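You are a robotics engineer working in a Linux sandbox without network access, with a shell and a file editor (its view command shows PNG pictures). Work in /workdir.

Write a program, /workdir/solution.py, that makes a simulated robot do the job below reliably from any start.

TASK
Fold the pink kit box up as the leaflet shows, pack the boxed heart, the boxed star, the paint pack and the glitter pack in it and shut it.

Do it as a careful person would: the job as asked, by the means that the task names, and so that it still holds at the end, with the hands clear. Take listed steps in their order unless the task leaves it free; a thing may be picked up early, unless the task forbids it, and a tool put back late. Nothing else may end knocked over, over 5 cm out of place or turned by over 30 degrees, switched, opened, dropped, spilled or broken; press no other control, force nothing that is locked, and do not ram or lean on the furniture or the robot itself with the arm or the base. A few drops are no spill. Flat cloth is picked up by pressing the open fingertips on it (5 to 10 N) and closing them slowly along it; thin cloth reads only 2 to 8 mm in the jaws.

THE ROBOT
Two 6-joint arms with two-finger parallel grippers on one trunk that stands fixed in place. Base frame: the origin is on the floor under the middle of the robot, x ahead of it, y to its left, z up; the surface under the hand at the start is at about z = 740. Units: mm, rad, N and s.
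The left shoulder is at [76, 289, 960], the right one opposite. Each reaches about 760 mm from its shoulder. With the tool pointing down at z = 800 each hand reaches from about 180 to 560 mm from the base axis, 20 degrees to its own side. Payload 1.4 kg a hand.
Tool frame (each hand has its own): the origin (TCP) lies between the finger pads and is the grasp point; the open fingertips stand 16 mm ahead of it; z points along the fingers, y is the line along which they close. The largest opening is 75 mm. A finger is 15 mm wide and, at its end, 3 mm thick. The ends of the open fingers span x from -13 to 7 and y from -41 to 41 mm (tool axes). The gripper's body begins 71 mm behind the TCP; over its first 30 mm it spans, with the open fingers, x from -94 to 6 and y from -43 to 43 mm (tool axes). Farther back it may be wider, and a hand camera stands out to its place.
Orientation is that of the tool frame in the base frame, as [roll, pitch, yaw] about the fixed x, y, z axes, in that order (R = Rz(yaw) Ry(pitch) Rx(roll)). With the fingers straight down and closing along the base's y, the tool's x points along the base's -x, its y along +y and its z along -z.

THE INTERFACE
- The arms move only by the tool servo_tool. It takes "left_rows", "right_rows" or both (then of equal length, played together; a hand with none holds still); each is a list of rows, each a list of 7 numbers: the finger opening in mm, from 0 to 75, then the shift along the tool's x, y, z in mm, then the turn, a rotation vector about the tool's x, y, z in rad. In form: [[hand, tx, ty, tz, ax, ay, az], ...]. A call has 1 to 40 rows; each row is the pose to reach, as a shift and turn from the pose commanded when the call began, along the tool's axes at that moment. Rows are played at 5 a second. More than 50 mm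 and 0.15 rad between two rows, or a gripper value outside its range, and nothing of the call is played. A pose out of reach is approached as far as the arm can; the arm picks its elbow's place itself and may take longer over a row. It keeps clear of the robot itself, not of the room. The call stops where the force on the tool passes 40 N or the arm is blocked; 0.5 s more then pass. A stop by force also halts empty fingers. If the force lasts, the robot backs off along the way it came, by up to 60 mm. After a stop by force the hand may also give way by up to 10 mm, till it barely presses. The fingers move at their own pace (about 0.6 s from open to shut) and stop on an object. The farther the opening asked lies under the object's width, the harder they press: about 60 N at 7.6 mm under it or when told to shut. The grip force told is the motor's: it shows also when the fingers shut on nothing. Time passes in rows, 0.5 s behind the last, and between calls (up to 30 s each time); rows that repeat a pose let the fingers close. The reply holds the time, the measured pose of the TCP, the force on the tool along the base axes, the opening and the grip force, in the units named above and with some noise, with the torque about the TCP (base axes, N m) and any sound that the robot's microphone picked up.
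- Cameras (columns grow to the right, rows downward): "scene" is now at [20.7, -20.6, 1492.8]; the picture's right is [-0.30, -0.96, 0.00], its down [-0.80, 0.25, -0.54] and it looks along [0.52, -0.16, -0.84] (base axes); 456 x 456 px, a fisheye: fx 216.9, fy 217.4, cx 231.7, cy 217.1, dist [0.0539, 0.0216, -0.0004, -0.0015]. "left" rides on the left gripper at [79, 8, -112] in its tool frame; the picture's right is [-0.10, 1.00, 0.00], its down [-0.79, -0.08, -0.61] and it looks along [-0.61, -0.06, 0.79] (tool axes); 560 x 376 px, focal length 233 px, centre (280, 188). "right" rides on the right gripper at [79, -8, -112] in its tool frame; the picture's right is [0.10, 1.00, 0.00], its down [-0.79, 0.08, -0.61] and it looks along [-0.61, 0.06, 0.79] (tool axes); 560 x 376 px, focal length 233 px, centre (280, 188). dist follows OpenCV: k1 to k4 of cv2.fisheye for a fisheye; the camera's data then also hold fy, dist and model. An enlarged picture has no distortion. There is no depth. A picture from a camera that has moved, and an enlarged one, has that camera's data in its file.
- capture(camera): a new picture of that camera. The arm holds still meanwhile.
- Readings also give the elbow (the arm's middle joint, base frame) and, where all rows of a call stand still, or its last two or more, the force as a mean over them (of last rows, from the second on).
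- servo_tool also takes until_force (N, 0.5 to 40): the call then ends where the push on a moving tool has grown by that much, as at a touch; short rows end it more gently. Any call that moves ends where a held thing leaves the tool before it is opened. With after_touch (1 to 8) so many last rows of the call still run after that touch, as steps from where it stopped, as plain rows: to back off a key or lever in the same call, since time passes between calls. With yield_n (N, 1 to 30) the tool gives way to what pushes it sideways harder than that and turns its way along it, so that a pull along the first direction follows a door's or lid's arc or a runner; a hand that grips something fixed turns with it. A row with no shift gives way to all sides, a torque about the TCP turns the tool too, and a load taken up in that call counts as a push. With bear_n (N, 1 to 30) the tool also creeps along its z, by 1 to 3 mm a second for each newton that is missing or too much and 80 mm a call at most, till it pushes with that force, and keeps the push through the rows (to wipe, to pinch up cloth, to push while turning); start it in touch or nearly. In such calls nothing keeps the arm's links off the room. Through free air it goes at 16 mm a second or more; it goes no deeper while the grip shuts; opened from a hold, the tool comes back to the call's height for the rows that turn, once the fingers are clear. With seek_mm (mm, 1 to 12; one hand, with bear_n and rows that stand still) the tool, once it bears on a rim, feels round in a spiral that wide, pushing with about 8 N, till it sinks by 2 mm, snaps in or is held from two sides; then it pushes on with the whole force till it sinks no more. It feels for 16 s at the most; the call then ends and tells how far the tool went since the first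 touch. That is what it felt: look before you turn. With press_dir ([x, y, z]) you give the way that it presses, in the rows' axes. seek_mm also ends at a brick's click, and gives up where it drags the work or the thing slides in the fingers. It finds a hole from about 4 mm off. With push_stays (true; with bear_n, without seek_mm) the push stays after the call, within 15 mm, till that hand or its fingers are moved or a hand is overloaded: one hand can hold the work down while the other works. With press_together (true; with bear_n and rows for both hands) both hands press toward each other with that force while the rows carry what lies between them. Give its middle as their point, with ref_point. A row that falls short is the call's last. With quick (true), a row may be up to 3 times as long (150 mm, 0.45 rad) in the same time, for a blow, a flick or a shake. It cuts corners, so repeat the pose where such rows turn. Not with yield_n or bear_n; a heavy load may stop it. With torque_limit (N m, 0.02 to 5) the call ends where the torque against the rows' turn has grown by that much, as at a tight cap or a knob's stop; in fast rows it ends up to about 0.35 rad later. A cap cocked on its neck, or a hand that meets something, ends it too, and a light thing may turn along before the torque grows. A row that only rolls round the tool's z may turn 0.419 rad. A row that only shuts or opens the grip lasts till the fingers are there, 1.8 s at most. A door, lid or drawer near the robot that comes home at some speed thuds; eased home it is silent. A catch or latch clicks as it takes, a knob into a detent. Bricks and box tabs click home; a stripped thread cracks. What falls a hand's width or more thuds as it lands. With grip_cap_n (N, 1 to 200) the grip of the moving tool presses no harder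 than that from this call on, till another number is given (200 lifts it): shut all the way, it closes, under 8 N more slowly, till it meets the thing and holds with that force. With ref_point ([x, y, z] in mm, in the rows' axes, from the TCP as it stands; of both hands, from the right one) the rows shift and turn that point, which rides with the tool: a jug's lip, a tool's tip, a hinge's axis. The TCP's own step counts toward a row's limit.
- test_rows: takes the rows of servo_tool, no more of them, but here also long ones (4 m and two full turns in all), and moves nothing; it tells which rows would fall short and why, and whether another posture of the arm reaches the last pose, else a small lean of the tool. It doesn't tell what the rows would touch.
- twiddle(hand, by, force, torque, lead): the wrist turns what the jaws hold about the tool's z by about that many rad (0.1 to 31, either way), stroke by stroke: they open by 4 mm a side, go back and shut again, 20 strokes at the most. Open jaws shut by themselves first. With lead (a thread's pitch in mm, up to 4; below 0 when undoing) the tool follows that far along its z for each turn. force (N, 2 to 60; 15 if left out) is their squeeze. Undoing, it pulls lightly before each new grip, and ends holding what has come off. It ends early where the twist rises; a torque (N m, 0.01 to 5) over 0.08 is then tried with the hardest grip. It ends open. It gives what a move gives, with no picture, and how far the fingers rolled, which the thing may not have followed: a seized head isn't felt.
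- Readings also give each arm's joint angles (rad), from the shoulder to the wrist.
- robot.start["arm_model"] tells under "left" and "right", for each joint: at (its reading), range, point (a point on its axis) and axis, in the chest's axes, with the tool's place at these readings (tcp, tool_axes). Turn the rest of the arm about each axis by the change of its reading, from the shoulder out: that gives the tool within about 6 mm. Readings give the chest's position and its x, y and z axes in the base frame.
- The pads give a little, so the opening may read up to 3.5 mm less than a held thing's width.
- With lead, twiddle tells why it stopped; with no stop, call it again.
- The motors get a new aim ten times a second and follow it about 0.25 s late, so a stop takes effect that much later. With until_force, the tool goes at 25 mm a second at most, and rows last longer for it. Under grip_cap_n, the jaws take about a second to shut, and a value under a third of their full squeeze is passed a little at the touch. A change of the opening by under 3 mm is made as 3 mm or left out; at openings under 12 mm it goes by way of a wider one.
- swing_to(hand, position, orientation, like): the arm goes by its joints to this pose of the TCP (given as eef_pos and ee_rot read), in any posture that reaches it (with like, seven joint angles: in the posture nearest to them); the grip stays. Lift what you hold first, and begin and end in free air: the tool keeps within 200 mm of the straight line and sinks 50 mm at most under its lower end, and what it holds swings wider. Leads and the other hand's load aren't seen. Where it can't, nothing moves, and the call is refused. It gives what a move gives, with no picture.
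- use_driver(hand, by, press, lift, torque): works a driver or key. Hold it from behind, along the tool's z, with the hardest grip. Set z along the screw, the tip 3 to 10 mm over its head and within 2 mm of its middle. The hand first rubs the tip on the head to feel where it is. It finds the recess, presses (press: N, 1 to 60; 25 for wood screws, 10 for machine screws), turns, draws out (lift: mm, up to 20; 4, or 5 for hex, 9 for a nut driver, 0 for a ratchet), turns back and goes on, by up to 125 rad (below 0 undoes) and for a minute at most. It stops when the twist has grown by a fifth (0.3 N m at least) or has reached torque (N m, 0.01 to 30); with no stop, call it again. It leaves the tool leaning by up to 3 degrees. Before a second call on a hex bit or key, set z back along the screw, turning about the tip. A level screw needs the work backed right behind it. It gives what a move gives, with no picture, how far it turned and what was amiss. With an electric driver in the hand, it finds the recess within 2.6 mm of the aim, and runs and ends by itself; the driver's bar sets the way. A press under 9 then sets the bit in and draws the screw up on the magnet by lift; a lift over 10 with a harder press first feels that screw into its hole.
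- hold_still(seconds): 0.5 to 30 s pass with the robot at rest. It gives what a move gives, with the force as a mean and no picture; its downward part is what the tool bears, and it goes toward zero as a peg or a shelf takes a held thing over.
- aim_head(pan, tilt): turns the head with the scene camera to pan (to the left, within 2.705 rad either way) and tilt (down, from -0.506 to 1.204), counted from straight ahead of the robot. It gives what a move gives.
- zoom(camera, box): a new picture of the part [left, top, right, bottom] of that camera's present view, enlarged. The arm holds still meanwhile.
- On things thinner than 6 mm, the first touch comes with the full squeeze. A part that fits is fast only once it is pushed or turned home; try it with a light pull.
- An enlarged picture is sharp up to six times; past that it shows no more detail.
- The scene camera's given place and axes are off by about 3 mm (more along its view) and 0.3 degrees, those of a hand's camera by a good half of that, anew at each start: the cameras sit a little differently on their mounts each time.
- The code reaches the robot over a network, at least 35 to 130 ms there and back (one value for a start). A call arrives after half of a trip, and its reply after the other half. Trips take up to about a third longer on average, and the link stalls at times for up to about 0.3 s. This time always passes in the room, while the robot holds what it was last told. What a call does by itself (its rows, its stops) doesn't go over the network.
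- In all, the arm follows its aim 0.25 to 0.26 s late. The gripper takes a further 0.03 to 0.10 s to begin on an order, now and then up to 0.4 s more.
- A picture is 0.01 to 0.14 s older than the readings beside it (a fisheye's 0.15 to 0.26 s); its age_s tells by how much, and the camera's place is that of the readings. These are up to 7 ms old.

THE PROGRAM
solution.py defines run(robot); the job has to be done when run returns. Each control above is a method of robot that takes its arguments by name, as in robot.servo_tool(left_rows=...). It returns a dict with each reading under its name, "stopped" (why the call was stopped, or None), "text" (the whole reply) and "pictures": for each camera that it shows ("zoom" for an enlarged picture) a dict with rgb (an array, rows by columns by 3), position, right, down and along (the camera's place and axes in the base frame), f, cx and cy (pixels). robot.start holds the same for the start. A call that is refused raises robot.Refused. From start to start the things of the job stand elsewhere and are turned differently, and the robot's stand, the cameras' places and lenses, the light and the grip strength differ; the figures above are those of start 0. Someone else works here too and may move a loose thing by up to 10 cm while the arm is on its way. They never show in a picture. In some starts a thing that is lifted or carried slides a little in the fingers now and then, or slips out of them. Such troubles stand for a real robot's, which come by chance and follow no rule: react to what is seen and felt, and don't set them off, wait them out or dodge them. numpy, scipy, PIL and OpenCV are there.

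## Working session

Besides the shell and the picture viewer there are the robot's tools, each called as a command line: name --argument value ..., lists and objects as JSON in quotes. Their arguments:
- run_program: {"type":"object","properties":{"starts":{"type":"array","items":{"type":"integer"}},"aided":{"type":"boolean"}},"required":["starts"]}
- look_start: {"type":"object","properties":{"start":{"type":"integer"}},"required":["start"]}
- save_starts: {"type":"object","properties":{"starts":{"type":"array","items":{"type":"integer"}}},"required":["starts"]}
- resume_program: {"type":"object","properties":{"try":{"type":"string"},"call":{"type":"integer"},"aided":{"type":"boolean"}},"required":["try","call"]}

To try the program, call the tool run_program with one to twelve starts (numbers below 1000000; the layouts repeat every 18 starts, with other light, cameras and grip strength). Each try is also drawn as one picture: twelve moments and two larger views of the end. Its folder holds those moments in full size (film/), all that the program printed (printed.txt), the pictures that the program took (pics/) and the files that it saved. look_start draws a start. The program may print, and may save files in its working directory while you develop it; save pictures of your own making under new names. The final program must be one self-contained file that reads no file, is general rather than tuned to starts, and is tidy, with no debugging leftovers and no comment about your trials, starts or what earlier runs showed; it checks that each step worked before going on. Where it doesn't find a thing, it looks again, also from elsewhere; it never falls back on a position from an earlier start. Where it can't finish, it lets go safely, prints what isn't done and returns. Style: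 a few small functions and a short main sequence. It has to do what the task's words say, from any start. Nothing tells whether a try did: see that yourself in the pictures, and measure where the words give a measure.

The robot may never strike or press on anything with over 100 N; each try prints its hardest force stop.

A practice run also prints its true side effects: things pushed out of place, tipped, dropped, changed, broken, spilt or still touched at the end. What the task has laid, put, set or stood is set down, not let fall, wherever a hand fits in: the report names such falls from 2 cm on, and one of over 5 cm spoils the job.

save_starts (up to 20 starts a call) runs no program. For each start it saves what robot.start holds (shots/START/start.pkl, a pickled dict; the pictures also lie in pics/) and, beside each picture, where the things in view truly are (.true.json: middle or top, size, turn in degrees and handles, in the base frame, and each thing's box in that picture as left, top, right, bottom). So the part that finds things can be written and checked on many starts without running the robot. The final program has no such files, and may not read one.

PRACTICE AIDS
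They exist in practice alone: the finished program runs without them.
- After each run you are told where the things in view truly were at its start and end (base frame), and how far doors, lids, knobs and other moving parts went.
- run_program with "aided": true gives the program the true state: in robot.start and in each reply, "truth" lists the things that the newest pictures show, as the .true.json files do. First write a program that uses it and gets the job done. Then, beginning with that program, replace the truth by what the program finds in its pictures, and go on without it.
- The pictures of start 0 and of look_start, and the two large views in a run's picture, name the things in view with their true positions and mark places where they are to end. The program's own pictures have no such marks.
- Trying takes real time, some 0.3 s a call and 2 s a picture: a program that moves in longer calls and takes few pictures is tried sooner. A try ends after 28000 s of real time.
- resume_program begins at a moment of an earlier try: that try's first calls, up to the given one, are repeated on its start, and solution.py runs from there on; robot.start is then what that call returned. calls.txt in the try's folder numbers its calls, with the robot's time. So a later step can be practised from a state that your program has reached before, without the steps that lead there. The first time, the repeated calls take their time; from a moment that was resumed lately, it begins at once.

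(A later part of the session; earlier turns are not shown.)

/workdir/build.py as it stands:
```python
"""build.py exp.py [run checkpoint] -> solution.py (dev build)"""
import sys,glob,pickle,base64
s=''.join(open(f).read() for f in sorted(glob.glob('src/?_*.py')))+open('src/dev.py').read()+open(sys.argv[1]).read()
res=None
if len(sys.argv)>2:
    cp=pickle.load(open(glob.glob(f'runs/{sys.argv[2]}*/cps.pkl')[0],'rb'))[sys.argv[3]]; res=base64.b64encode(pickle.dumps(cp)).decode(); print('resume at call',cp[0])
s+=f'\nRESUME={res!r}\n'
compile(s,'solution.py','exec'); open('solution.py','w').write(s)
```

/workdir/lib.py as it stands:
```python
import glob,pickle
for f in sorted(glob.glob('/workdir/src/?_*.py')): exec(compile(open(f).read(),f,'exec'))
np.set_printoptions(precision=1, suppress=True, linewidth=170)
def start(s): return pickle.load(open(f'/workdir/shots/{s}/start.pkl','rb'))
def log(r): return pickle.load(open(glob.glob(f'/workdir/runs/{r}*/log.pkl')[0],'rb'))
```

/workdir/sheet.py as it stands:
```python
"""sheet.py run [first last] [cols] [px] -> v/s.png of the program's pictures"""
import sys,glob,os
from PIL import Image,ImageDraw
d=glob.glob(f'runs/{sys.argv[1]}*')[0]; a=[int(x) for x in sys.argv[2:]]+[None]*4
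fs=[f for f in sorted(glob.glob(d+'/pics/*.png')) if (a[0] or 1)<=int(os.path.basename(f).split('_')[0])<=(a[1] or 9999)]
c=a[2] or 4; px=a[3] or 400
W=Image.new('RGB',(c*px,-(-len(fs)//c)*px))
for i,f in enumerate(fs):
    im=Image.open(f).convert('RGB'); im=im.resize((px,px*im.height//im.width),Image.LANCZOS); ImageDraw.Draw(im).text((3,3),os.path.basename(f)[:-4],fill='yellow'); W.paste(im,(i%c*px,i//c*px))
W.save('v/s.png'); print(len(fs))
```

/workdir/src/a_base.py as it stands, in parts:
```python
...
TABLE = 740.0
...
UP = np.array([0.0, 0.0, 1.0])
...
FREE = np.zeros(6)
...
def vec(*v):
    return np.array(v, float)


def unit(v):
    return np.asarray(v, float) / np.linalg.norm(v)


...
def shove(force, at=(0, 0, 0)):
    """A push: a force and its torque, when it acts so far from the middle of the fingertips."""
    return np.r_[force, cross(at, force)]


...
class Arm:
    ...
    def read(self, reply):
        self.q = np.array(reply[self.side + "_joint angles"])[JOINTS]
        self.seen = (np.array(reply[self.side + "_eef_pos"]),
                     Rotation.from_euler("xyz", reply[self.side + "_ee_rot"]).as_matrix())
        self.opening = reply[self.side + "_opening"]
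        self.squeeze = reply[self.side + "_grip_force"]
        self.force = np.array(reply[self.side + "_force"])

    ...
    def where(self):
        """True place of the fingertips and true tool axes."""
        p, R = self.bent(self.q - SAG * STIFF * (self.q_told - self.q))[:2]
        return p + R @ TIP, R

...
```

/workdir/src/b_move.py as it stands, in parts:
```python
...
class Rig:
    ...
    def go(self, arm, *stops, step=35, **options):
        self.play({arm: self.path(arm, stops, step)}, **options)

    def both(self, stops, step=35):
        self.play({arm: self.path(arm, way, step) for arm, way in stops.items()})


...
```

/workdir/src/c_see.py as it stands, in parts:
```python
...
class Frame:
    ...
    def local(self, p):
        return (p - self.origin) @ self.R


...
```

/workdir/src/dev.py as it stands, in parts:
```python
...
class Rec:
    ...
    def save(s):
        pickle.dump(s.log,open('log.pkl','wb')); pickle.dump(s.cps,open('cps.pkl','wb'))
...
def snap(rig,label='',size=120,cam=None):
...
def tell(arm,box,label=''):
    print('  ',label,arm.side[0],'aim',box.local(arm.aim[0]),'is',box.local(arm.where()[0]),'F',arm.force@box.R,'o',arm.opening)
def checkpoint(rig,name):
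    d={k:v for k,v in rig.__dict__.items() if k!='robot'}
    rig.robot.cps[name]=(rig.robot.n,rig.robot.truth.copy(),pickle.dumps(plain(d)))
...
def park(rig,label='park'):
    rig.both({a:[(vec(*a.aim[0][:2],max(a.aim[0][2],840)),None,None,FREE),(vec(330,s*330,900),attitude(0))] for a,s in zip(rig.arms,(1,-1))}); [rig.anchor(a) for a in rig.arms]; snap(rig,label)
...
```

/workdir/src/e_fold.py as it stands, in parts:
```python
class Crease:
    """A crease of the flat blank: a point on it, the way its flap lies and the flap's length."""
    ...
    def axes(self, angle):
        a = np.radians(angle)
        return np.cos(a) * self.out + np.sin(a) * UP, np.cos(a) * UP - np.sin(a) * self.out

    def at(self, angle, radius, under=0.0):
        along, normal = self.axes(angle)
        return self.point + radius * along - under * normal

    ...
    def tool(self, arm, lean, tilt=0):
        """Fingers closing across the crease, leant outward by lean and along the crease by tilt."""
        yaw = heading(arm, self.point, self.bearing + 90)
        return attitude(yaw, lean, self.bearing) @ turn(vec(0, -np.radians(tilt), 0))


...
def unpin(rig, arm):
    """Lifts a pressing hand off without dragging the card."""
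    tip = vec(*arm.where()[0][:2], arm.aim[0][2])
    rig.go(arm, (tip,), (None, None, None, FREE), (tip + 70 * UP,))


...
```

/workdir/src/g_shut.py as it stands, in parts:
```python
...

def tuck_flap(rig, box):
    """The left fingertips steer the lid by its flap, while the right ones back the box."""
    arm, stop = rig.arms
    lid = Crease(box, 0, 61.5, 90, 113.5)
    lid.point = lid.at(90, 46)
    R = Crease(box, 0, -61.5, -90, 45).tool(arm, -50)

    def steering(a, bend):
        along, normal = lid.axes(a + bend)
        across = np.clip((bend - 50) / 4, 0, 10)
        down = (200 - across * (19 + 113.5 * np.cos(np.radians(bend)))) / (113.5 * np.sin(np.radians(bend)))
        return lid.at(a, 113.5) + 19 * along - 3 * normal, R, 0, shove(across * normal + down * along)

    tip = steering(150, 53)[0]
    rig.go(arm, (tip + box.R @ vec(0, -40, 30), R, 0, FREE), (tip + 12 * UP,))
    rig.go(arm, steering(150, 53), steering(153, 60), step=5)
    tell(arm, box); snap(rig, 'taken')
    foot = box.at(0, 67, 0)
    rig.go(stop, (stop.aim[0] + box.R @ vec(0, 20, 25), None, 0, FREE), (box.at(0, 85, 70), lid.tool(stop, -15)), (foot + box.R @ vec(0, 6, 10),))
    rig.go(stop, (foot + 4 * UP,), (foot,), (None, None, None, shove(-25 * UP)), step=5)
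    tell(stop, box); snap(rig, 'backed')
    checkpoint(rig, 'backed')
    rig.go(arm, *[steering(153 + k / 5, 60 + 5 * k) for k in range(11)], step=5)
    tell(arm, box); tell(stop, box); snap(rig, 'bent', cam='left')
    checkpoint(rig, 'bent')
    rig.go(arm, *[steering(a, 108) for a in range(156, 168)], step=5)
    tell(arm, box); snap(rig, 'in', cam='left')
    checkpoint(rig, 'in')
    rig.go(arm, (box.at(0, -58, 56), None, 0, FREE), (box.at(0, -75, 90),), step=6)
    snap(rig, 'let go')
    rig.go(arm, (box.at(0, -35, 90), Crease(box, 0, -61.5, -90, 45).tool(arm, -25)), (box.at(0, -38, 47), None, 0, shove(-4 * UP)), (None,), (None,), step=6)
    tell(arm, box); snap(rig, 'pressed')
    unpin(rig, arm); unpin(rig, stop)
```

resume_program --try "039_start8" --call 237 --aided true

```text
start 8: the program ran to its end; ended at 687 s after 18 calls; force stops 0; side effects: order box lid is still touched; glitter pack was let fall 2 cm into its place; picture: runs/040_start8/film.png
truly, at the start (base frame, mm): pink kit box middle [373.0, 9.0, 741.0], turned -87.0 degrees; boxed heart middle [361.0, 209.0, 748.0], turned 75.0 degrees; pink kit box inside top [375.0, 9.0, 743.0], turned -87.0 degrees; boxed star middle [572.0, 210.0, 748.0], turned -112.0 degrees; paint pack middle [297.0, -260.0, 748.0], turned 64.0 degrees; glitter pack middle [399.0, -236.0, 748.0], turned -81.0 degrees; pink kit box right front ear middle [292.0, -105.0, 741.0], turned to -0.0 degrees (shut 90.0, open 0.0); pink kit box right side middle [379.0, -100.0, 741.0], turned to 0.0 degrees (shut 90.0, open 0.0); pink kit box front wall middle [289.0, 4.0, 741.0], turned to -0.0 degrees (shut 90.0, open 0.0); pink kit box wall top middle [263.0, 3.0, 741.0], turned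 to -0.0 degrees (shut 90.0, open 0.0); pink kit box inner wall middle [238.0, 2.0, 741.0], turned to 0.0 degrees (shut 90.0, open 0.0); pink kit box right back ear middle [463.0, -96.0, 741.0], turned to 0.0 degrees (shut 90.0, open 0.0); pink kit box back wall middle [458.0, 13.0, 741.0], turned to -0.0 degrees (shut 90.0, open 0.0); pink kit box right lid wing middle [544.0, -81.0, 741.0], turned to 0.0 degrees (shut 90.0, open 0.0); pink kit box left front ear middle [281.0, 113.0, 741.0], turned to -0.0 degrees (shut 90.0, open 0.0); pink kit box left side middle [368.0, 118.0, 741.0], turned to 0.0 degrees (shut 90.0, open 0.0)
truly, at the end (base frame, mm): pink kit box middle [347.0, 28.0, 741.0], turned -173.0 degrees; boxed heart middle [344.0, 317.0, 748.0], turned 180.0 degrees; pink kit box inside top [347.0, 26.0, 743.0], turned -173.0 degrees; pink kit box back wall middle [357.0, -47.0, 760.0], turned to 54.0 degrees (shut 90.0, open 0.0); pink kit box wall top middle [340.0, 86.0, 787.0], turned to 79.8 degrees (shut 90.0, open 0.0); pink kit box inner wall middle [340.0, 82.0, 766.0], turned to 99.1 degrees (shut 90.0, open 0.0); pink kit box front wall middle [339.0, 89.0, 764.0], turned to 89.4 degrees (shut 90.0, open 0.0); pink kit box right back ear middle [294.0, -39.0, 764.0], turned to 86.7 degrees (shut 90.0, open 0.0); pink kit box lid middle [359.0, -60.0, 835.0], turned to 35.5 degrees (shut 90.0, open 0.0); pink kit box left back ear middle [416.0, -24.0, 764.0], turned to 86.2 degrees (shut 90.0, open 0.0); pink kit box left side middle [433.0, 39.0, 764.0], turned to 88.7 degrees (shut 90.0, open 0.0); pink kit box right side middle [261.0, 16.0, 764.0], turned to 89.4 degrees (shut 90.0, open 0.0); pink kit box left lid wing middle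 [436.0, -33.0, 837.0], turned to 95.5 degrees (shut 90.0, open 0.0); pink kit box right lid wing middle [278.0, -54.0, 837.0], turned to 98.3 degrees (shut 90.0, open 0.0); pink kit box lid flap middle [357.0, -46.0, 902.0], turned to 53.6 degrees (shut 90.0, open 0.0); leaflet middle [746.0, -105.0, 873.0], turned -100.0 degrees
truly, parts that move: pink kit box right front ear turns from 90 (shut) to 0 (open) degrees: -0 at the start, -0 to -0 on the way, -0 at the end; pink kit box right side turns from 90 (shut) to 0 (open) degrees: 0 at the start, 0 to 89.4 on the way, 89.4 at the end; pink kit box front wall turns from 90 (shut) to 0 (open) degrees: -0 at the start, -0 to 89.5 on the way, 89.4 at the end; pink kit box wall top turns from 90 (shut) to 0 (open) degrees: -0 at the start, -0 to 79.8 on the way, 79.8 at the end; pink kit box inner wall turns from 90 (shut) to 0 (open) degrees: 0 at the start, 0 to 99.2 on the way, 99.1 at the end; pink kit box right back ear turns from 90 (shut) to 0 (open) degrees: 0 at the start, 0 to 90.1 on the way, 86.7 at the end; pink kit box back wall turns from 90 (shut) to 0 (open) degrees: -0 at the start, -0.1 to 90.6 on the way, 54 at the end; pink kit box right lid wing turns from 90 (shut) to 0 (open) degrees: 0 at the start, 0 to 98.4 on the way, 98.3 at the end
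(150, 70) is [-60.3  86.8] aim [-59.4  89. ] F [-0.5  1.2] ff [ 1.7 -2.3] [90, 60, 66] [0. 0.]
(152, 78) is [-57.3  80.8] aim [-58.4  81.8] F [-0.1  1.8] ff [ 3.3 -2.6] [90, 62, 72] [0. 2.]
(154, 85) is [-53.5  75.7] aim [-57.   75.5] F [-2.7  2. ] ff [ 4.6 -2.8] [90, 62, 82] [0. 2.]
(156, 91) is [-50.7  71. ] aim [-55.5  69.8] F [-3.2  2.3] ff [ 5.7 -2.8] [90, 63, 91] [0. 2.]
(158, 96) is [-45.5  66.6] aim [-54.1  64.7] F [-0.7  1.8] ff [ 6.2 -2.7] [54, 36, 91] [  8.3 -38.2]
(160, 100) is [-44.1  64. ] aim [-52.8  60.1] F [0.3 0.8] ff [ 6.3 -2.5] [54, 36, 91] [  8.3 -38.2]
(162, 103) is [-40.4  61.4] aim [-51.8  55.7] F [-0.8 -0.1] ff [ 6.5 -2.3] [54, 36, 91] [  8.3 -38.2]
(164, 103) is [-40.  59.] aim [-52.   51.8] F [0.1 0.5] ff [ 6.6 -2.1] [54, 36, 91] [  8.3 -38.2]
(166, 103) is [-38.7  54. ] aim [-52.1  47.8] F [ 0.7 -0.9] ff [ 6.6 -1.8] [54, 36, 91] [  8.3 -38.2]
cps {}
```

```bash
cd /workdir; python3 - <<'E'
import glob
from PIL import Image
fs=sorted(glob.glob('runs/040*/pics/*left.png'))[-9:-3]
print(fs)
W=Image.new('RGB',(1500,1000))
for i,f in enumerate(fs):
    im=Image.open(f).convert('RGB').crop((190,40,400,250)).resize((500,500),Image.LANCZOS); W.paste(im,(i%3*500,i//3*500))
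W.save('v/s.png')
E
```

```text
['runs/040_start8/pics/297_left.png', 'runs/040_start8/pics/299_left.png', 'runs/040_start8/pics/301_left.png', 'runs/040_start8/pics/303_left.png', 'runs/040_start8/pics/305_left.png', 'runs/040_start8/pics/307_left.png']
```

View /workdir/v/s.png

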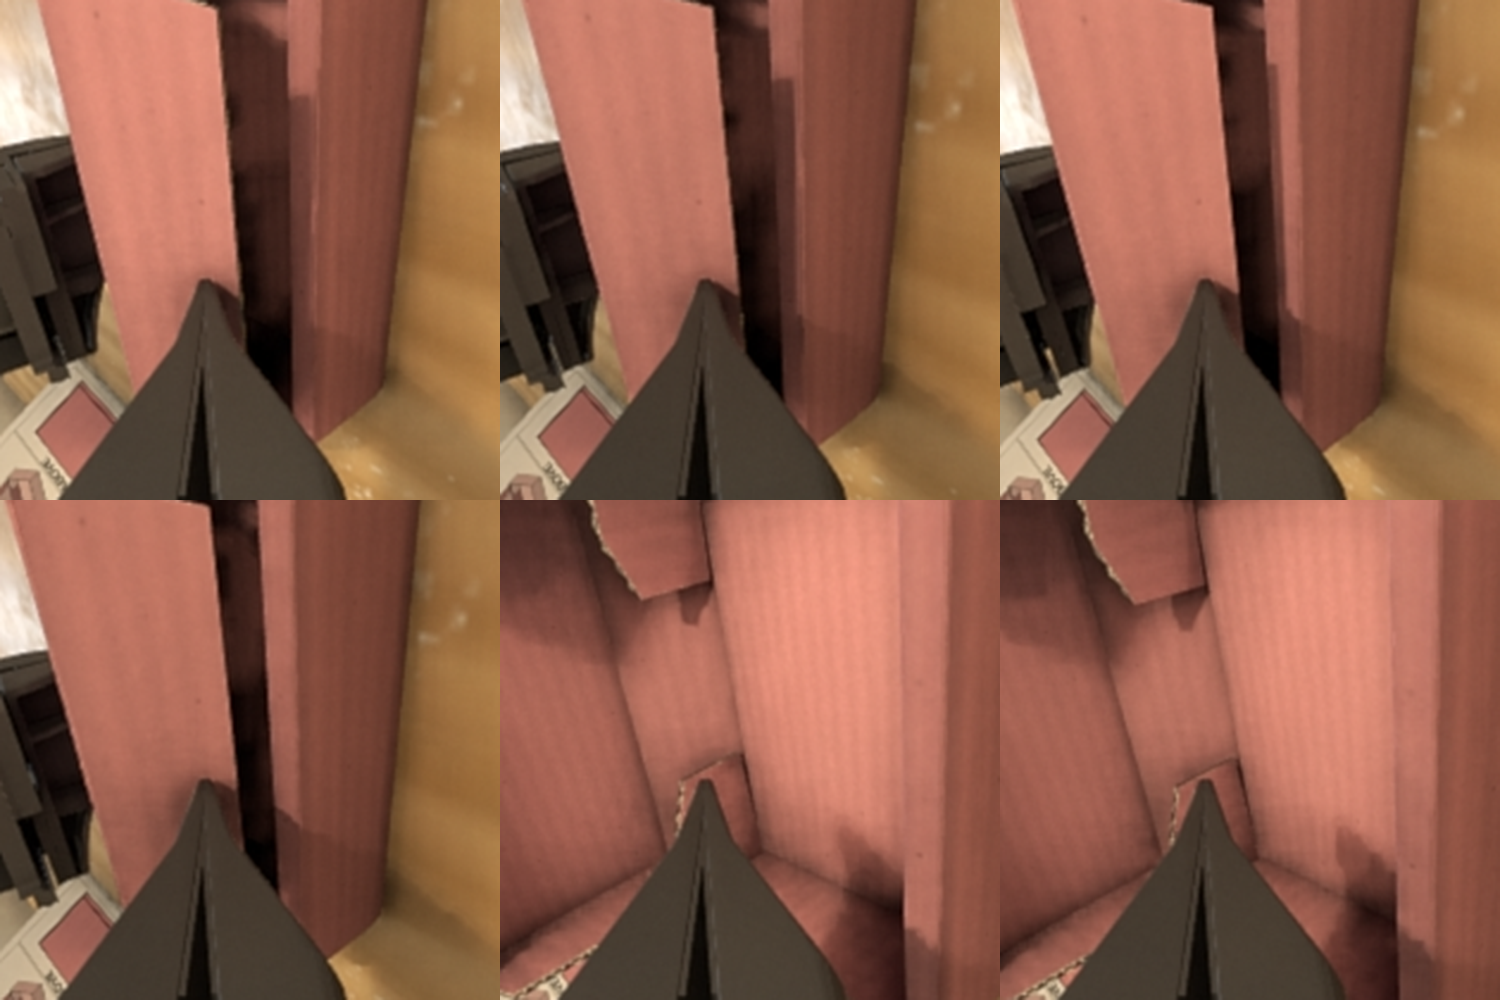

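```bash
cd /workdir; python3 - <<'E'
s=open('src/g_shut.py').read()
s=s[:s.index('def tuck_flap')]+'''def tuck_flap(rig, box):
    """The left fingers straddle the flap's crease and steer the flap in, while the right ones back the box."""
    arm, stop = rig.arms
    lid, front = Crease(box, 30, 61.5, 90, 113.5), Crease(box, 30, -61.5, -90, 45)
    lid.point = lid.at(90, 46)

    def steering(a, bend):
        along, normal = lid.axes(a + bend)
        on_flap, on_lid = lid.at(a, 113.5) + 21 * along - 1.3 * normal, lid.at(a, 88, 1.3)
        on_flap[2] = max(on_flap[2], TABLE + 49)
        across = on_lid - on_flap
        lean = np.degrees(np.arcsin(unit(across)[2]))
        force = np.clip((bend - 53) / 8, 0, 5) * normal + np.interp(a, [160, 166], [2, 5]) * lid.axes(a)[1]
        return (on_flap + on_lid) / 2, front.tool(arm, -max(lean, 5)), np.linalg.norm(across), shove(force)

    tip, R, opening, _ = steering(149, 55)
    rig.go(arm, (tip + box.R @ vec(0, -50, 35), R, opening, FREE), (tip + 15 * UP,))
    rig.go(arm, steering(149, 55), steering(151, 58), step=5)
    tell(arm, box); snap(rig, 'taken')
    foot = box.at(30, 67, 0)
    rig.go(stop, (stop.aim[0] + box.R @ vec(0, 25, 20), None, 0, FREE), (box.at(30, 100, 60), lid.tool(stop, -17)), (foot + box.R @ vec(0, 6, 10),))
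    rig.go(stop, (foot + 4 * UP,), (foot,), (None, None, None, shove(-20 * UP)), step=5)
    tell(stop, box); snap(rig, 'backed')
    checkpoint(rig, 'backed')
    rig.go(arm, *[steering(151 + k / 2, 58 + 5 * k) for k in range(11)], step=5)
    tell(arm, box); snap(rig, 'bent', cam='left')
    checkpoint(rig, 'bent')
    rig.go(arm, *[steering(a, np.interp(a, [160, 166], [108, 103])) for a in range(157, 167)], step=5)
    tell(arm, box); snap(rig, 'in', cam='left')
    checkpoint(rig, 'in')
    rig.go(arm, *[steering(a, np.interp(a, [166, 180], [100, 88])) for a in range(167, 182)], step=5)
    tell(arm, box); snap(rig, 'pressed', cam='left')
    checkpoint(rig, 'pressed')
    rig.robot.hold_still(seconds=20)
    unpin(rig, stop)
    tip = arm.where()[0]
    rig.go(arm, (tip, None, None, FREE), (tip + 8 * UP,), step=2)
    snap(rig, 'eased', cam='left')
    rig.go(arm, (tip + 80 * UP,), step=10)
'''
open('src/g_shut.py','w').write(s)
E
cat > e3.py <<'E'
def experiment(rig):
    L,R=rig.arms
    tuck_flap(rig,rig.box); park(rig); checkpoint(rig,'shut')
    rig.robot.hold_still(seconds=30); snap(rig,'later')
E
python3 build.py e3.py 039 low
```

```text
resume at call 231
```

resume_program --try "039_start8" --call 231 --aided true

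```text
start 8: the program ran to its end; ended at 752 s after 28 calls; force stops 0; side effects: glitter pack was let fall 2 cm into its place; picture: runs/041_start8/film.png
truly, at the start (base frame, mm): pink kit box middle [373.0, 9.0, 741.0], turned -87.0 degrees; boxed heart middle [361.0, 209.0, 748.0], turned 75.0 degrees; pink kit box inside top [375.0, 9.0, 743.0], turned -87.0 degrees; boxed star middle [572.0, 210.0, 748.0], turned -112.0 degrees; paint pack middle [297.0, -260.0, 748.0], turned 64.0 degrees; glitter pack middle [399.0, -236.0, 748.0], turned -81.0 degrees; pink kit box right front ear middle [292.0, -105.0, 741.0], turned to -0.0 degrees (shut 90.0, open 0.0); pink kit box right side middle [379.0, -100.0, 741.0], turned to 0.0 degrees (shut 90.0, open 0.0); pink kit box front wall middle [289.0, 4.0, 741.0], turned to -0.0 degrees (shut 90.0, open 0.0); pink kit box wall top middle [263.0, 3.0, 741.0], turned to -0.0 degrees (shut 90.0, open 0.0); pink kit box inner wall middle [238.0, 2.0, 741.0], turned to 0.0 degrees (shut 90.0, open 0.0); pink kit box right back ear middle [463.0, -96.0, 741.0], turned to 0.0 degrees (shut 90.0, open 0.0); pink kit box back wall middle [458.0, 13.0, 741.0], turned to -0.0 degrees (shut 90.0, open 0.0); pink kit box right lid wing middle [544.0, -81.0, 741.0], turned to 0.0 degrees (shut 90.0, open 0.0); pink kit box left front ear middle [281.0, 113.0, 741.0], turned to -0.0 degrees (shut 90.0, open 0.0); pink kit box left side middle [368.0, 118.0, 741.0], turned to 0.0 degrees (shut 90.0, open 0.0)
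truly, at the end (base frame, mm): pink kit box middle [356.0, -20.0, 741.0], turned 176.0 degrees; boxed heart middle [344.0, 317.0, 748.0], turned 180.0 degrees; pink kit box inside top [356.0, -21.0, 743.0], turned 176.0 degrees; boxed star middle [574.0, 276.0, 748.0], turned -110.0 degrees; paint pack middle [341.0, -395.0, 748.0], turned 0.0 degrees; glitter pack middle [440.0, -395.0, 748.0], turned -180.0 degrees; pink kit box lid middle [351.0, -97.0, 832.0], turned to 52.1 degrees (shut 90.0, open 0.0); pink kit box lid flap middle [353.0, -68.0, 896.0], turned to 45.2 degrees (shut 90.0, open 0.0); pink kit box right lid wing middle [273.0, -75.0, 831.0], turned to 98.2 degrees (shut 90.0, open 0.0); pink kit box back wall middle [351.0, -95.0, 759.0], turned to 51.1 degrees (shut 90.0, open 0.0); pink kit box right back ear middle [291.0, -75.0, 764.0], turned to 86.4 degrees (shut 90.0, open 0.0); pink kit box wall top middle [360.0, 39.0, 787.0], turned to 81.2 degrees (shut 90.0, open 0.0); pink kit box front wall middle [360.0, 42.0, 764.0], turned to 89.4 degrees (shut 90.0, open 0.0); pink kit box right front ear middle [302.0, 42.0, 764.0], turned to 89.6 degrees (shut 90.0, open 0.0); pink kit box inner wall middle [360.0, 35.0, 765.0], turned to 97.8 degrees (shut 90.0, open 0.0); pink kit box right side middle [270.0, -14.0, 764.0], turned to 89.3 degrees (shut 90.0, open 0.0)
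truly, parts that move: pink kit box right front ear turns from 90 (shut) to 0 (open) degrees: -0 at the start, -0 to 89.6 on the way, 89.6 at the end; pink kit box right side turns from 90 (shut) to 0 (open) degrees: 0 at the start, 0 to 89.4 on the way, 89.3 at the end; pink kit box front wall turns from 90 (shut) to 0 (open) degrees: -0 at the start, -0 to 90 on the way, 89.4 at the end; pink kit box wall top turns from 90 (shut) to 0 (open) degrees: -0 at the start, -0 to 81.2 on the way, 81.2 at the end; pink kit box inner wall turns from 90 (shut) to 0 (open) degrees: 0 at the start, 0 to 99.2 on the way, 97.8 at the end; pink kit box right back ear turns from 90 (shut) to 0 (open) degrees: 0 at the start, 0 to 90.1 on the way, 86.4 at the end; pink kit box back wall turns from 90 (shut) to 0 (open) degrees: -0 at the start, -0.1 to 90.6 on the way, 51.1 at the end; pink kit box right lid wing turns from 90 (shut) to 0 (open) degrees: 0 at the start, 0 to 98.4 on the way, 98.2 at the end
    l aim [ 30.  -35.8  92.2] is [ 32.6 -41.1  91.1] F [-0.3  1.   2.2] o 42.3
234 taken: box [356  -9 741] -179 t0 | LS=89 RS~89 LF=90 RF~90 LB=90 RB~86 FW=89 WT=80 IW=99 BW~90 LID=61 LW=96 RW=98 FL=58
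    r aim [30. 67.  0.] is [29.2 66.2  3.3] F [ 1.  -0.2 21.7] o 0.0
237 backed: box [356  -9 741] -179 t0 | LS~89 RS=89 LF~90 RF~90 LB=90 RB=90 FW=89 WT=80 IW=99 BW=90 LID=61 LW~96 RW=98 FL=58
    l aim [ 30.  -32.   78.5] is [ 33.3 -34.2  74.7] F [-1.8 -2.8  3.1] o 31.3
240 bent: box [357 -12 741] -179 t0 | LS~89 RS=89 LF~90 RF~90 LB=89 RB=89 FW=90 WT=80 IW=99 BW=88 LID=73 LW~96 RW=98 FL=84
    l aim [ 30.  -36.9  61.8] is [ 32.  -35.3  71.5] F [-1.3 -6.  11.1] o 31.5
243 in: box [357 -12 741] -179 t0 | LS~89 RS=89 LF~90 RF=90 LB~89 RB=89 FW=90 WT=80 IW=99 BW=88 LID=73 LW~96 RW=98 FL=87
  [244] stopped in row 11 (left hand): the held thing left the tool; the commanded pose is now the measured one
    l aim [ 30.  -40.1  48. ] is [ 33.9 -40.2  54.6] F [ 1.8 -7.3  9.2] o 27.0
247 pressed: box [355 -13 741] -179 t0 | LS~89 RS=89 LF~90 RF~90 LB=89 RB=89 FW=89 WT=81 IW=98 BW=88 LID=87 LW~96 RW=98 FL=30
252 eased: box [359 -28 741] -180 t0 | LS~89 RS=89 LF~90 RF=90 LB~89 RB=89 FW=89 WT=81 IW=98 BW=88 LID=84 LW~96 RW=98 FL=42
257 park: box [356 -20 741] 176 t0 | LS~89 RS~89 LF~90 RF=90 LB=86 RB=86 FW=89 WT=81 IW~98 BW=51 LID=52 LW=95 RW=98 FL=45
259 later: box [356 -20 741] 176 t0 | LS~89 RS~89 LF~90 RF=90 LB=86 RB=86 FW=89 WT=81 IW~98 BW=51 LID=52 LW=95 RW=98 FL=45
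cps {'backed': 237, 'bent': 240, 'in': 243, 'pressed': 247, 'shut': 257}
```

```bash
cd /workdir; python3 - <<'E'
s=open('src/b_move.py').read()
s=s.replace('''    def both(self''','''    def track(self, arm, *stops, trim=FREE[:3]):
        """Goes from stop to stop, each time making up for what the soft joints fell short; gives the last correction."""
        for tip, *rest in stops:
            self.go(arm, (tip + trim, *rest), step=8)
            trim = np.clip(trim + 0.8 * (tip - arm.where()[0]), -14, 14)
        return trim

    def both(self''')
open('src/b_move.py','w').write(s)
s=open('src/g_shut.py').read()
s=s[:s.index('def tuck_flap')]+'''def tuck_flap(rig, box):
    """The left fingers straddle the flap's crease and steer the flap in, while the right ones back the box."""
    arm, stop = rig.arms
    lid, front = Crease(box, 30, 61.5, 90, 113.5), Crease(box, 30, -61.5, -90, 45)
    lid.point = lid.at(90, 46)

    def steering(a, bend):
        along, normal = lid.axes(a + bend)
        on_flap, on_lid = lid.at(a, 113.5) + 24 * along - 1.3 * normal, lid.at(a, 88, 1.3)
        on_flap[2] = max(on_flap[2], TABLE + 49)
        across = on_lid - on_flap
        lean = np.degrees(np.arcsin(unit(across)[2]))
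        force = np.clip((bend - 53) / 10, 0, 4) * normal + np.interp(a, [163, 168], [1, 4]) * lid.axes(a)[1]
        return (on_flap + on_lid) / 2, front.tool(arm, -max(lean, 5)), np.linalg.norm(across), shove(force)

    tip, R, opening, _ = steering(148, 55)
    rig.go(arm, (tip + box.R @ vec(0, -50, 35), R, opening, FREE), (tip + 15 * UP,))
    trim = rig.track(arm, (tip + 8 * UP,), (tip + 3 * UP,), steering(149, 56))
    tell(arm, box); snap(rig, 'taken')
    foot = box.at(30, 65, 0)
    rig.go(stop, (stop.aim[0] + box.R @ vec(0, 25, 20), None, 0, FREE), (box.at(30, 100, 60), lid.tool(stop, -17)), (foot + box.R @ vec(0, 8, 10),))
    rig.go(stop, (foot + 4 * UP,), (foot,), (None, None, None, shove(-20 * UP)), step=5)
    tell(stop, box); snap(rig, 'backed')
    checkpoint(rig, 'backed')
    for way in ([(150, 70), (150, 85), (151, 100)], [(152, 112), (153, 115)], [(156, 115), (159, 115)], [(162, 112), (165, 105)], [(168, 100), (171, 95)],
                [(175, 90), (178, 88), (181, 88)]):
        trim = rig.track(arm, *[steering(*w) for w in way], trim=trim)
        print(way[-1], box.local(steering(*way[-1])[0]), trim @ box.R); tell(arm, box); snap(rig, '', cam='left')
    checkpoint(rig, 'pressed')
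    rig.robot.hold_still(seconds=20)
    unpin(rig, stop)
    tip = arm.where()[0]
    rig.go(arm, (tip, None, None, FREE), (tip + 8 * UP,), step=2)
    snap(rig, 'eased', cam='left')
    rig.go(arm, (tip + 80 * UP,), step=10)
'''
open('src/g_shut.py','w').write(s)
E
python3 build.py e3.py 039 low
```

```text
resume at call 231
```

resume_program --try "039_start8" --call 231 --aided true

```text
start 8: the program ran to its end; ended at 758 s after 44 calls; force stops 0; side effects: glitter pack was let fall 2 cm into its place; picture: runs/042_start8/film.png
truly, at the start (base frame, mm): pink kit box middle [373.0, 9.0, 741.0], turned -87.0 degrees; boxed heart middle [361.0, 209.0, 748.0], turned 75.0 degrees; pink kit box inside top [375.0, 9.0, 743.0], turned -87.0 degrees; boxed star middle [572.0, 210.0, 748.0], turned -112.0 degrees; paint pack middle [297.0, -260.0, 748.0], turned 64.0 degrees; glitter pack middle [399.0, -236.0, 748.0], turned -81.0 degrees; pink kit box right front ear middle [292.0, -105.0, 741.0], turned to -0.0 degrees (shut 90.0, open 0.0); pink kit box right side middle [379.0, -100.0, 741.0], turned to 0.0 degrees (shut 90.0, open 0.0); pink kit box front wall middle [289.0, 4.0, 741.0], turned to -0.0 degrees (shut 90.0, open 0.0); pink kit box wall top middle [263.0, 3.0, 741.0], turned to -0.0 degrees (shut 90.0, open 0.0); pink kit box inner wall middle [238.0, 2.0, 741.0], turned to 0.0 degrees (shut 90.0, open 0.0); pink kit box right back ear middle [463.0, -96.0, 741.0], turned to 0.0 degrees (shut 90.0, open 0.0); pink kit box back wall middle [458.0, 13.0, 741.0], turned to -0.0 degrees (shut 90.0, open 0.0); pink kit box right lid wing middle [544.0, -81.0, 741.0], turned to 0.0 degrees (shut 90.0, open 0.0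); pink kit box left front ear middle [281.0, 113.0, 741.0], turned to -0.0 degrees (shut 90.0, open 0.0); pink kit box left side middle [368.0, 118.0, 741.0], turned to 0.0 degrees (shut 90.0, open 0.0)
truly, at the end (base frame, mm): pink kit box middle [359.0, -10.0, 741.0], turned -179.0 degrees; boxed heart middle [344.0, 317.0, 748.0], turned 180.0 degrees; pink kit box inside top [359.0, -12.0, 743.0], turned -179.0 degrees; boxed star middle [574.0, 276.0, 748.0], turned -110.0 degrees; paint pack middle [341.0, -395.0, 748.0], turned 0.0 degrees; glitter pack middle [440.0, -395.0, 748.0], turned -180.0 degrees; pink kit box back wall middle [360.0, -73.0, 764.0], turned to 87.2 degrees (shut 90.0, open 0.0); pink kit box right back ear middle [299.0, -70.0, 764.0], turned to 89.3 degrees (shut 90.0, open 0.0); pink kit box wall top middle [358.0, 48.0, 787.0], turned to 79.8 degrees (shut 90.0, open 0.0); pink kit box front wall middle [358.0, 51.0, 764.0], turned to 89.4 degrees (shut 90.0, open 0.0); pink kit box right front ear middle [300.0, 47.0, 764.0], turned to 89.6 degrees (shut 90.0, open 0.0); pink kit box inner wall middle [358.0, 44.0, 766.0], turned to 99.1 degrees (shut 90.0, open 0.0); pink kit box lid flap middle [358.0, 40.0, 769.0], turned to 87.2 degrees (shut 90.0, open 0.0); pink kit box lid middle [359.0, -18.0, 787.0], turned to 92.3 degrees (shut 90.0, open 0.0); pink kit box right lid wing middle [280.0, -16.0, 771.0], turned to 98.0 degrees (shut 90.0, open 0.0); pink kit box right side middle [272.0, -12.0, 764.0], turned to 89.3 degrees (shut 90.0, open 0.0)
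truly, parts that move: pink kit box right front ear turns from 90 (shut) to 0 (open) degrees: -0 at the start, -0 to 89.6 on the way, 89.6 at the end; pink kit box right side turns from 90 (shut) to 0 (open) degrees: 0 at the start, 0 to 89.4 on the way, 89.3 at the end; pink kit box front wall turns from 90 (shut) to 0 (open) degrees: -0 at the start, -0 to 89.5 on the way, 89.4 at the end; pink kit box wall top turns from 90 (shut) to 0 (open) degrees: -0 at the start, -0 to 79.8 on the way, 79.8 at the end; pink kit box inner wall turns from 90 (shut) to 0 (open) degrees: 0 at the start, 0 to 99.1 on the way, 99.1 at the end; pink kit box right back ear turns from 90 (shut) to 0 (open) degrees: 0 at the start, 0 to 90 on the way, 89.3 at the end; pink kit box back wall turns from 90 (shut) to 0 (open) degrees: -0 at the start, -0 to 90.5 on the way, 87.2 at the end; pink kit box right lid wing turns from 90 (shut) to 0 (open) degrees: 0 at the start, 0 to 98.3 on the way, 98 at the end
    l aim [ 28.9 -36.3  91.2] is [ 30.5 -37.4  91.4] F [ 3.5 -3.   0.9] o 45.4
236 taken: box [356  -9 741] -179 t0 | LS=89 RS=89 LF~90 RF~90 LB=90 RB~90 FW=89 WT=80 IW=99 BW=90 LID=62 LW=96 RW=98 FL=57
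    r aim [30. 65.  0.] is [28.1 63.4  3.7] F [ 0.3  0.2 23. ] o 0.0
239 backed: box [356  -9 741] -179 t0 | LS~89 RS=89 LF~90 RF~90 LB=90 RB=90 FW=89 WT=80 IW=99 BW=90 LID=62 LW=96 RW=98 FL=57
(151, 100) [ 30.  -30.8  85.6] [-5.7  3.8  4.5]
    l aim [ 25.9 -27.5  91.4] is [ 32.1 -31.4  87.2] F [-3.1 -0.5  1.5] o 33.8
244 : box [356 -10 741] -179 t0 | LS~89 RS=89 LF~90 RF~90 LB=89 RB=89 FW=89 WT=80 IW=99 BW=88 LID=65 LW=96 RW=98 FL=88
(153, 115) [ 30.  -29.   81.6] [-8.2  5.9  2.3]
    l aim [ 23.4 -23.9  84.9] is [ 32.  -29.9  82.7] F [-0.1 -5.3  2.4] o 30.1
248 : box [357 -10 741] -179 t0 | LS~89 RS=89 LF~90 RF=90 LB~89 RB=89 FW=89 WT=80 IW=99 BW=88 LID=67 LW=96 RW=98 FL=105
(159, 115) [ 30.  -32.1  72. ] [-10.7   3.9  -0.2]
    l aim [ 20.5 -27.1  72.7] is [ 31.4 -30.8  73.1] F [-2.1 -2.9  1.6] o 30.1
252 : box [357 -10 741] -179 t0 | LS~89 RS=89 LF~90 RF=90 LB~89 RB=89 FW=89 WT=80 IW=99 BW=88 LID=73 LW=96 RW=98 FL=111
(165, 105) [ 30.  -36.3  62. ] [-10.6   0.1   1.4]
    l aim [ 18.5 -33.7  61.9] is [ 28.9 -33.2  60.1] F [-0.8 -0.9  1.2] o 33.2
256 : box [357 -10 741] -179 t0 | LS~89 RS=89 LF~90 RF=90 LB~89 RB=89 FW=89 WT=80 IW=99 BW=88 LID=77 LW=96 RW=98 FL=106
(171, 95) [ 30.  -39.4  55.7] [-5.6 -5.1  3.5]
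    l aim [ 22.  -41.9  58.2] is [ 27.  -36.2  54.5] F [ 2.9 -2.3  1.3] o 30.6
260 : box [358 -10 741] -179 t0 | LS~89 RS=89 LF~90 RF=90 LB~89 RB=89 FW=90 WT=80 IW=99 BW=88 LID=83 LW=96 RW=98 FL=96
(181, 88) [ 30.  -40.1  48. ] [  3.3 -14.1  -1. ]
    l aim [ 29.6 -52.   49.7] is [ 25.4 -35.9  51.4] F [ 0.4 -1.1  2.4] o 27.4
265 : box [358  -9 741] -179 t0 | LS~89 RS=89 LF~90 RF=90 LB~89 RB=89 FW=89 WT=80 IW=99 BW=87 LID=90 LW=95 RW=98 FL=89
270 eased: box [359 -10 741] -179 t0 | LS~89 RS=89 LF~90 RF=90 LB~89 RB=89 FW=89 WT=80 IW=99 BW=87 LID=92 LW=95 RW=98 FL=87
273 park: box [359 -10 741] -179 t0 | LS=89 RS=89 LF~90 RF=90 LB~89 RB=89 FW=89 WT=80 IW=99 BW=87 LID=92 LW=95 RW=98 FL=87
275 later: box [359 -10 741] -179 t0 | LS=89 RS=89 LF~90 RF=90 LB~89 RB=89 FW=89 WT=80 IW=99 BW=87 LID=92 LW=95 RW=98 FL=87
cps {'backed': 239, 'pressed': 265, 'shut': 273}
```

```bash
cd /workdir; python3 sheet.py 042 1 9999 6 280; grep -i -c click runs/042*/printed.txt; python3 - <<'E'
exec(open('/workdir/lib.py').read())
L=log('042')
print(L[-8][2]['text'][:1500])
E
```

```text
19
0
time_s: 721.2
left_eef_pos: [329.3, 19.2, 813.0]
left_ee_rot: [-2.998, -0.01, -3.079]
left_force: [2.3, -0.6, -1.8]
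left_ft_torque: [-0.02, 0.0, -0.03]
left_opening: 27.0
left_grip_force: 0.0
left_joint angles: [0.681, 0.634, 0.0, 1.682, 0.735, 1.459, 0.75]
left_elbow: [197.1, 188.9, 1173.2]
right_eef_pos: [330.4, -74.9, 822.4]
right_ee_rot: [2.845, 0.038, -3.023]
right_force: [-0.2, -0.4, 0.1]
right_ft_torque: [0.02, 0.01, 0.03]
right_opening: 0.0
right_grip_force: 43.4
right_joint angles: [0.524, 0.473, 0.0, 1.922, 0.593, 1.312, 0.419]
right_elbow: [182.1, -230.0, 1194.9]
left joints allow a turn about the tool's z of: [0.349, -1.222]
chest position: [-0.0, -0.2, 960.0]
chest axes: [[1.0, 0.0, 0.0], [0.0, 1.0, 0.0], [0.0, 0.0, 1.0]]
head pan, tilt: [-0.002, 1.1]
```

View /workdir/v/s.png

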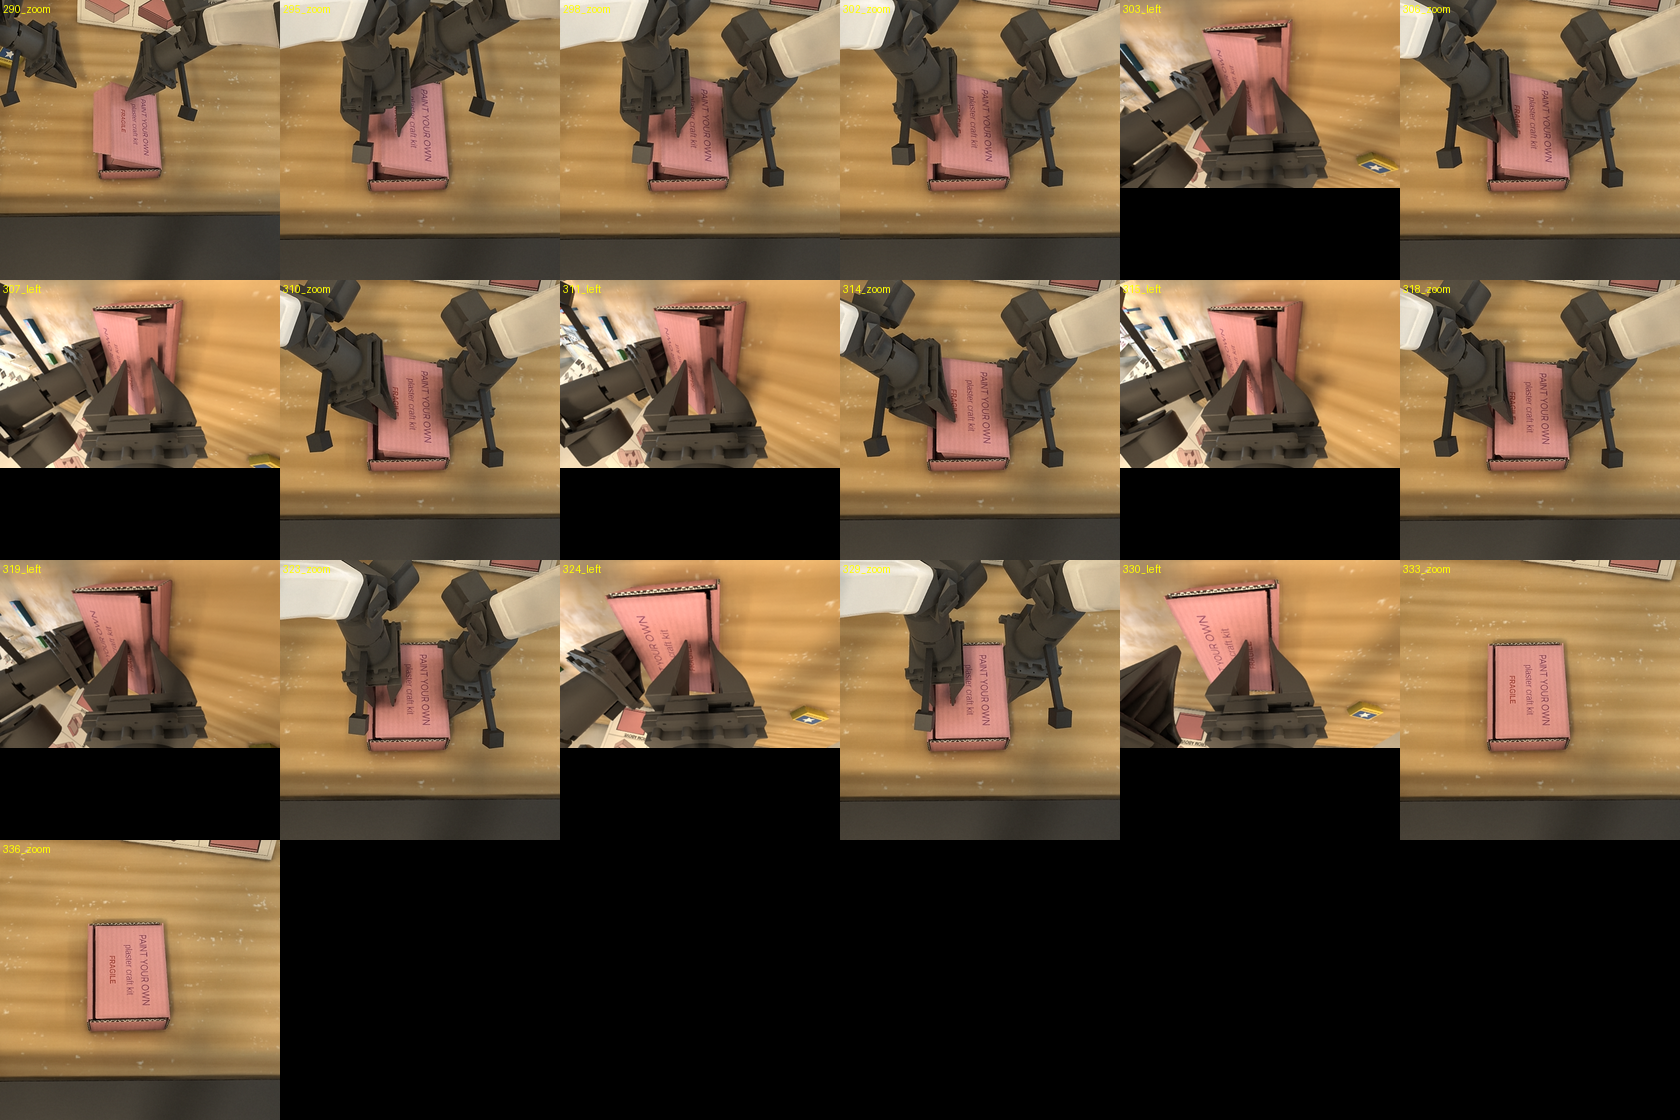

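```bash
cd /workdir; cat top.py | head -40; python3 - <<'E'
exec(open('/workdir/lib.py').read())
L=log('042')
for n,k,r in L:
    if n=='zoom':
        p=r['pictures']['zoom']; print({a:(b.shape if a=='rgb' else b) for a,b in p.items()},k); break
print({a:(b.shape if a=='rgb' else b) for a,b in start(3)['pictures']['scene'].items()})
E
```

```text
import numpy as np,cv2,pickle,sys
def fish(p,X):
    d=X-np.array(p['position']); c=np.stack([d@np.array(p[k]) for k in('right','down','along')],-1)
    r=np.hypot(c[...,0],c[...,1]); th=np.arctan2(r,c[...,2]); k=p['dist']; td=th*(1+k[0]*th**2+k[1]*th**4+k[2]*th**6+k[3]*th**8)
    return np.stack([p['cx']+p['f']*td*c[...,0]/r,p['cy']+p['fy']*td*c[...,1]/r],-1)
if __name__=='__main__':
    ims=[]
    for s in range(18):
        p=pickle.load(open(f'shots/{s}/start.pkl','rb'))['pictures']['scene']
        X,Y=np.meshgrid(np.arange(900,50,-3.),np.arange(500,-500,-3.),indexing='ij')
        uv=(fish(p,np.stack([X,Y,X*0+740],-1))-0.5).astype(np.float32)
        im=cv2.remap(p['rgb'],uv[...,0],uv[...,1],cv2.INTER_CUBIC)
        for x in(200,400,600,800): cv2.line(im,(0,(900-x)//3),(12,(900-x)//3),(255,255,0)); cv2.line(im,(160,(900-x)//3),(172,(900-x)//3),(255,255,0))
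        cv2.putText(im,str(s),(15,20),0,0.7,(255,255,0),2); ims.append(im)
    ims+=[im*0]*2
    cv2.imwrite('v/s.png',np.vstack([np.hstack(ims[i:i+5]) for i in range(0,20,5)])[...,::-1])
{'position': array([  17.2,   -0.1, 1486.2]), 'right': array([-0., -1.,  0.]), 'down': array([-0.9,  0. , -0.5]), 'along': array([ 0.5, -0. , -0.9]), 'f': 783.6, 'cx': 197.2, 'cy': 197.6, 'age_s': 0.238, 'rgb': (456, 456, 3)} {'camera': 'scene', 'box': [179.42608921242922, 164.6721990793383, 299.42608921242925, 284.67219907933827]}
{'position': array([  25. ,  -22.5, 1498.6]), 'right': array([-0.3, -1. ,  0. ]), 'down': array([-0.8,  0.2, -0.6]), 'along': array([ 0.6, -0.2, -0.8]), 'f': 216.9, 'cx': 231.7, 'cy': 217.1, 'fy': 217.4, 'dist': array([ 0.1,  0. , -0. , -0. ]), 'model': 'fisheye', 'age_s': 0.236, 'rgb': (456, 456, 3)}
```

```bash
cd /workdir; python3 top.py
```

```text
(no output)
```

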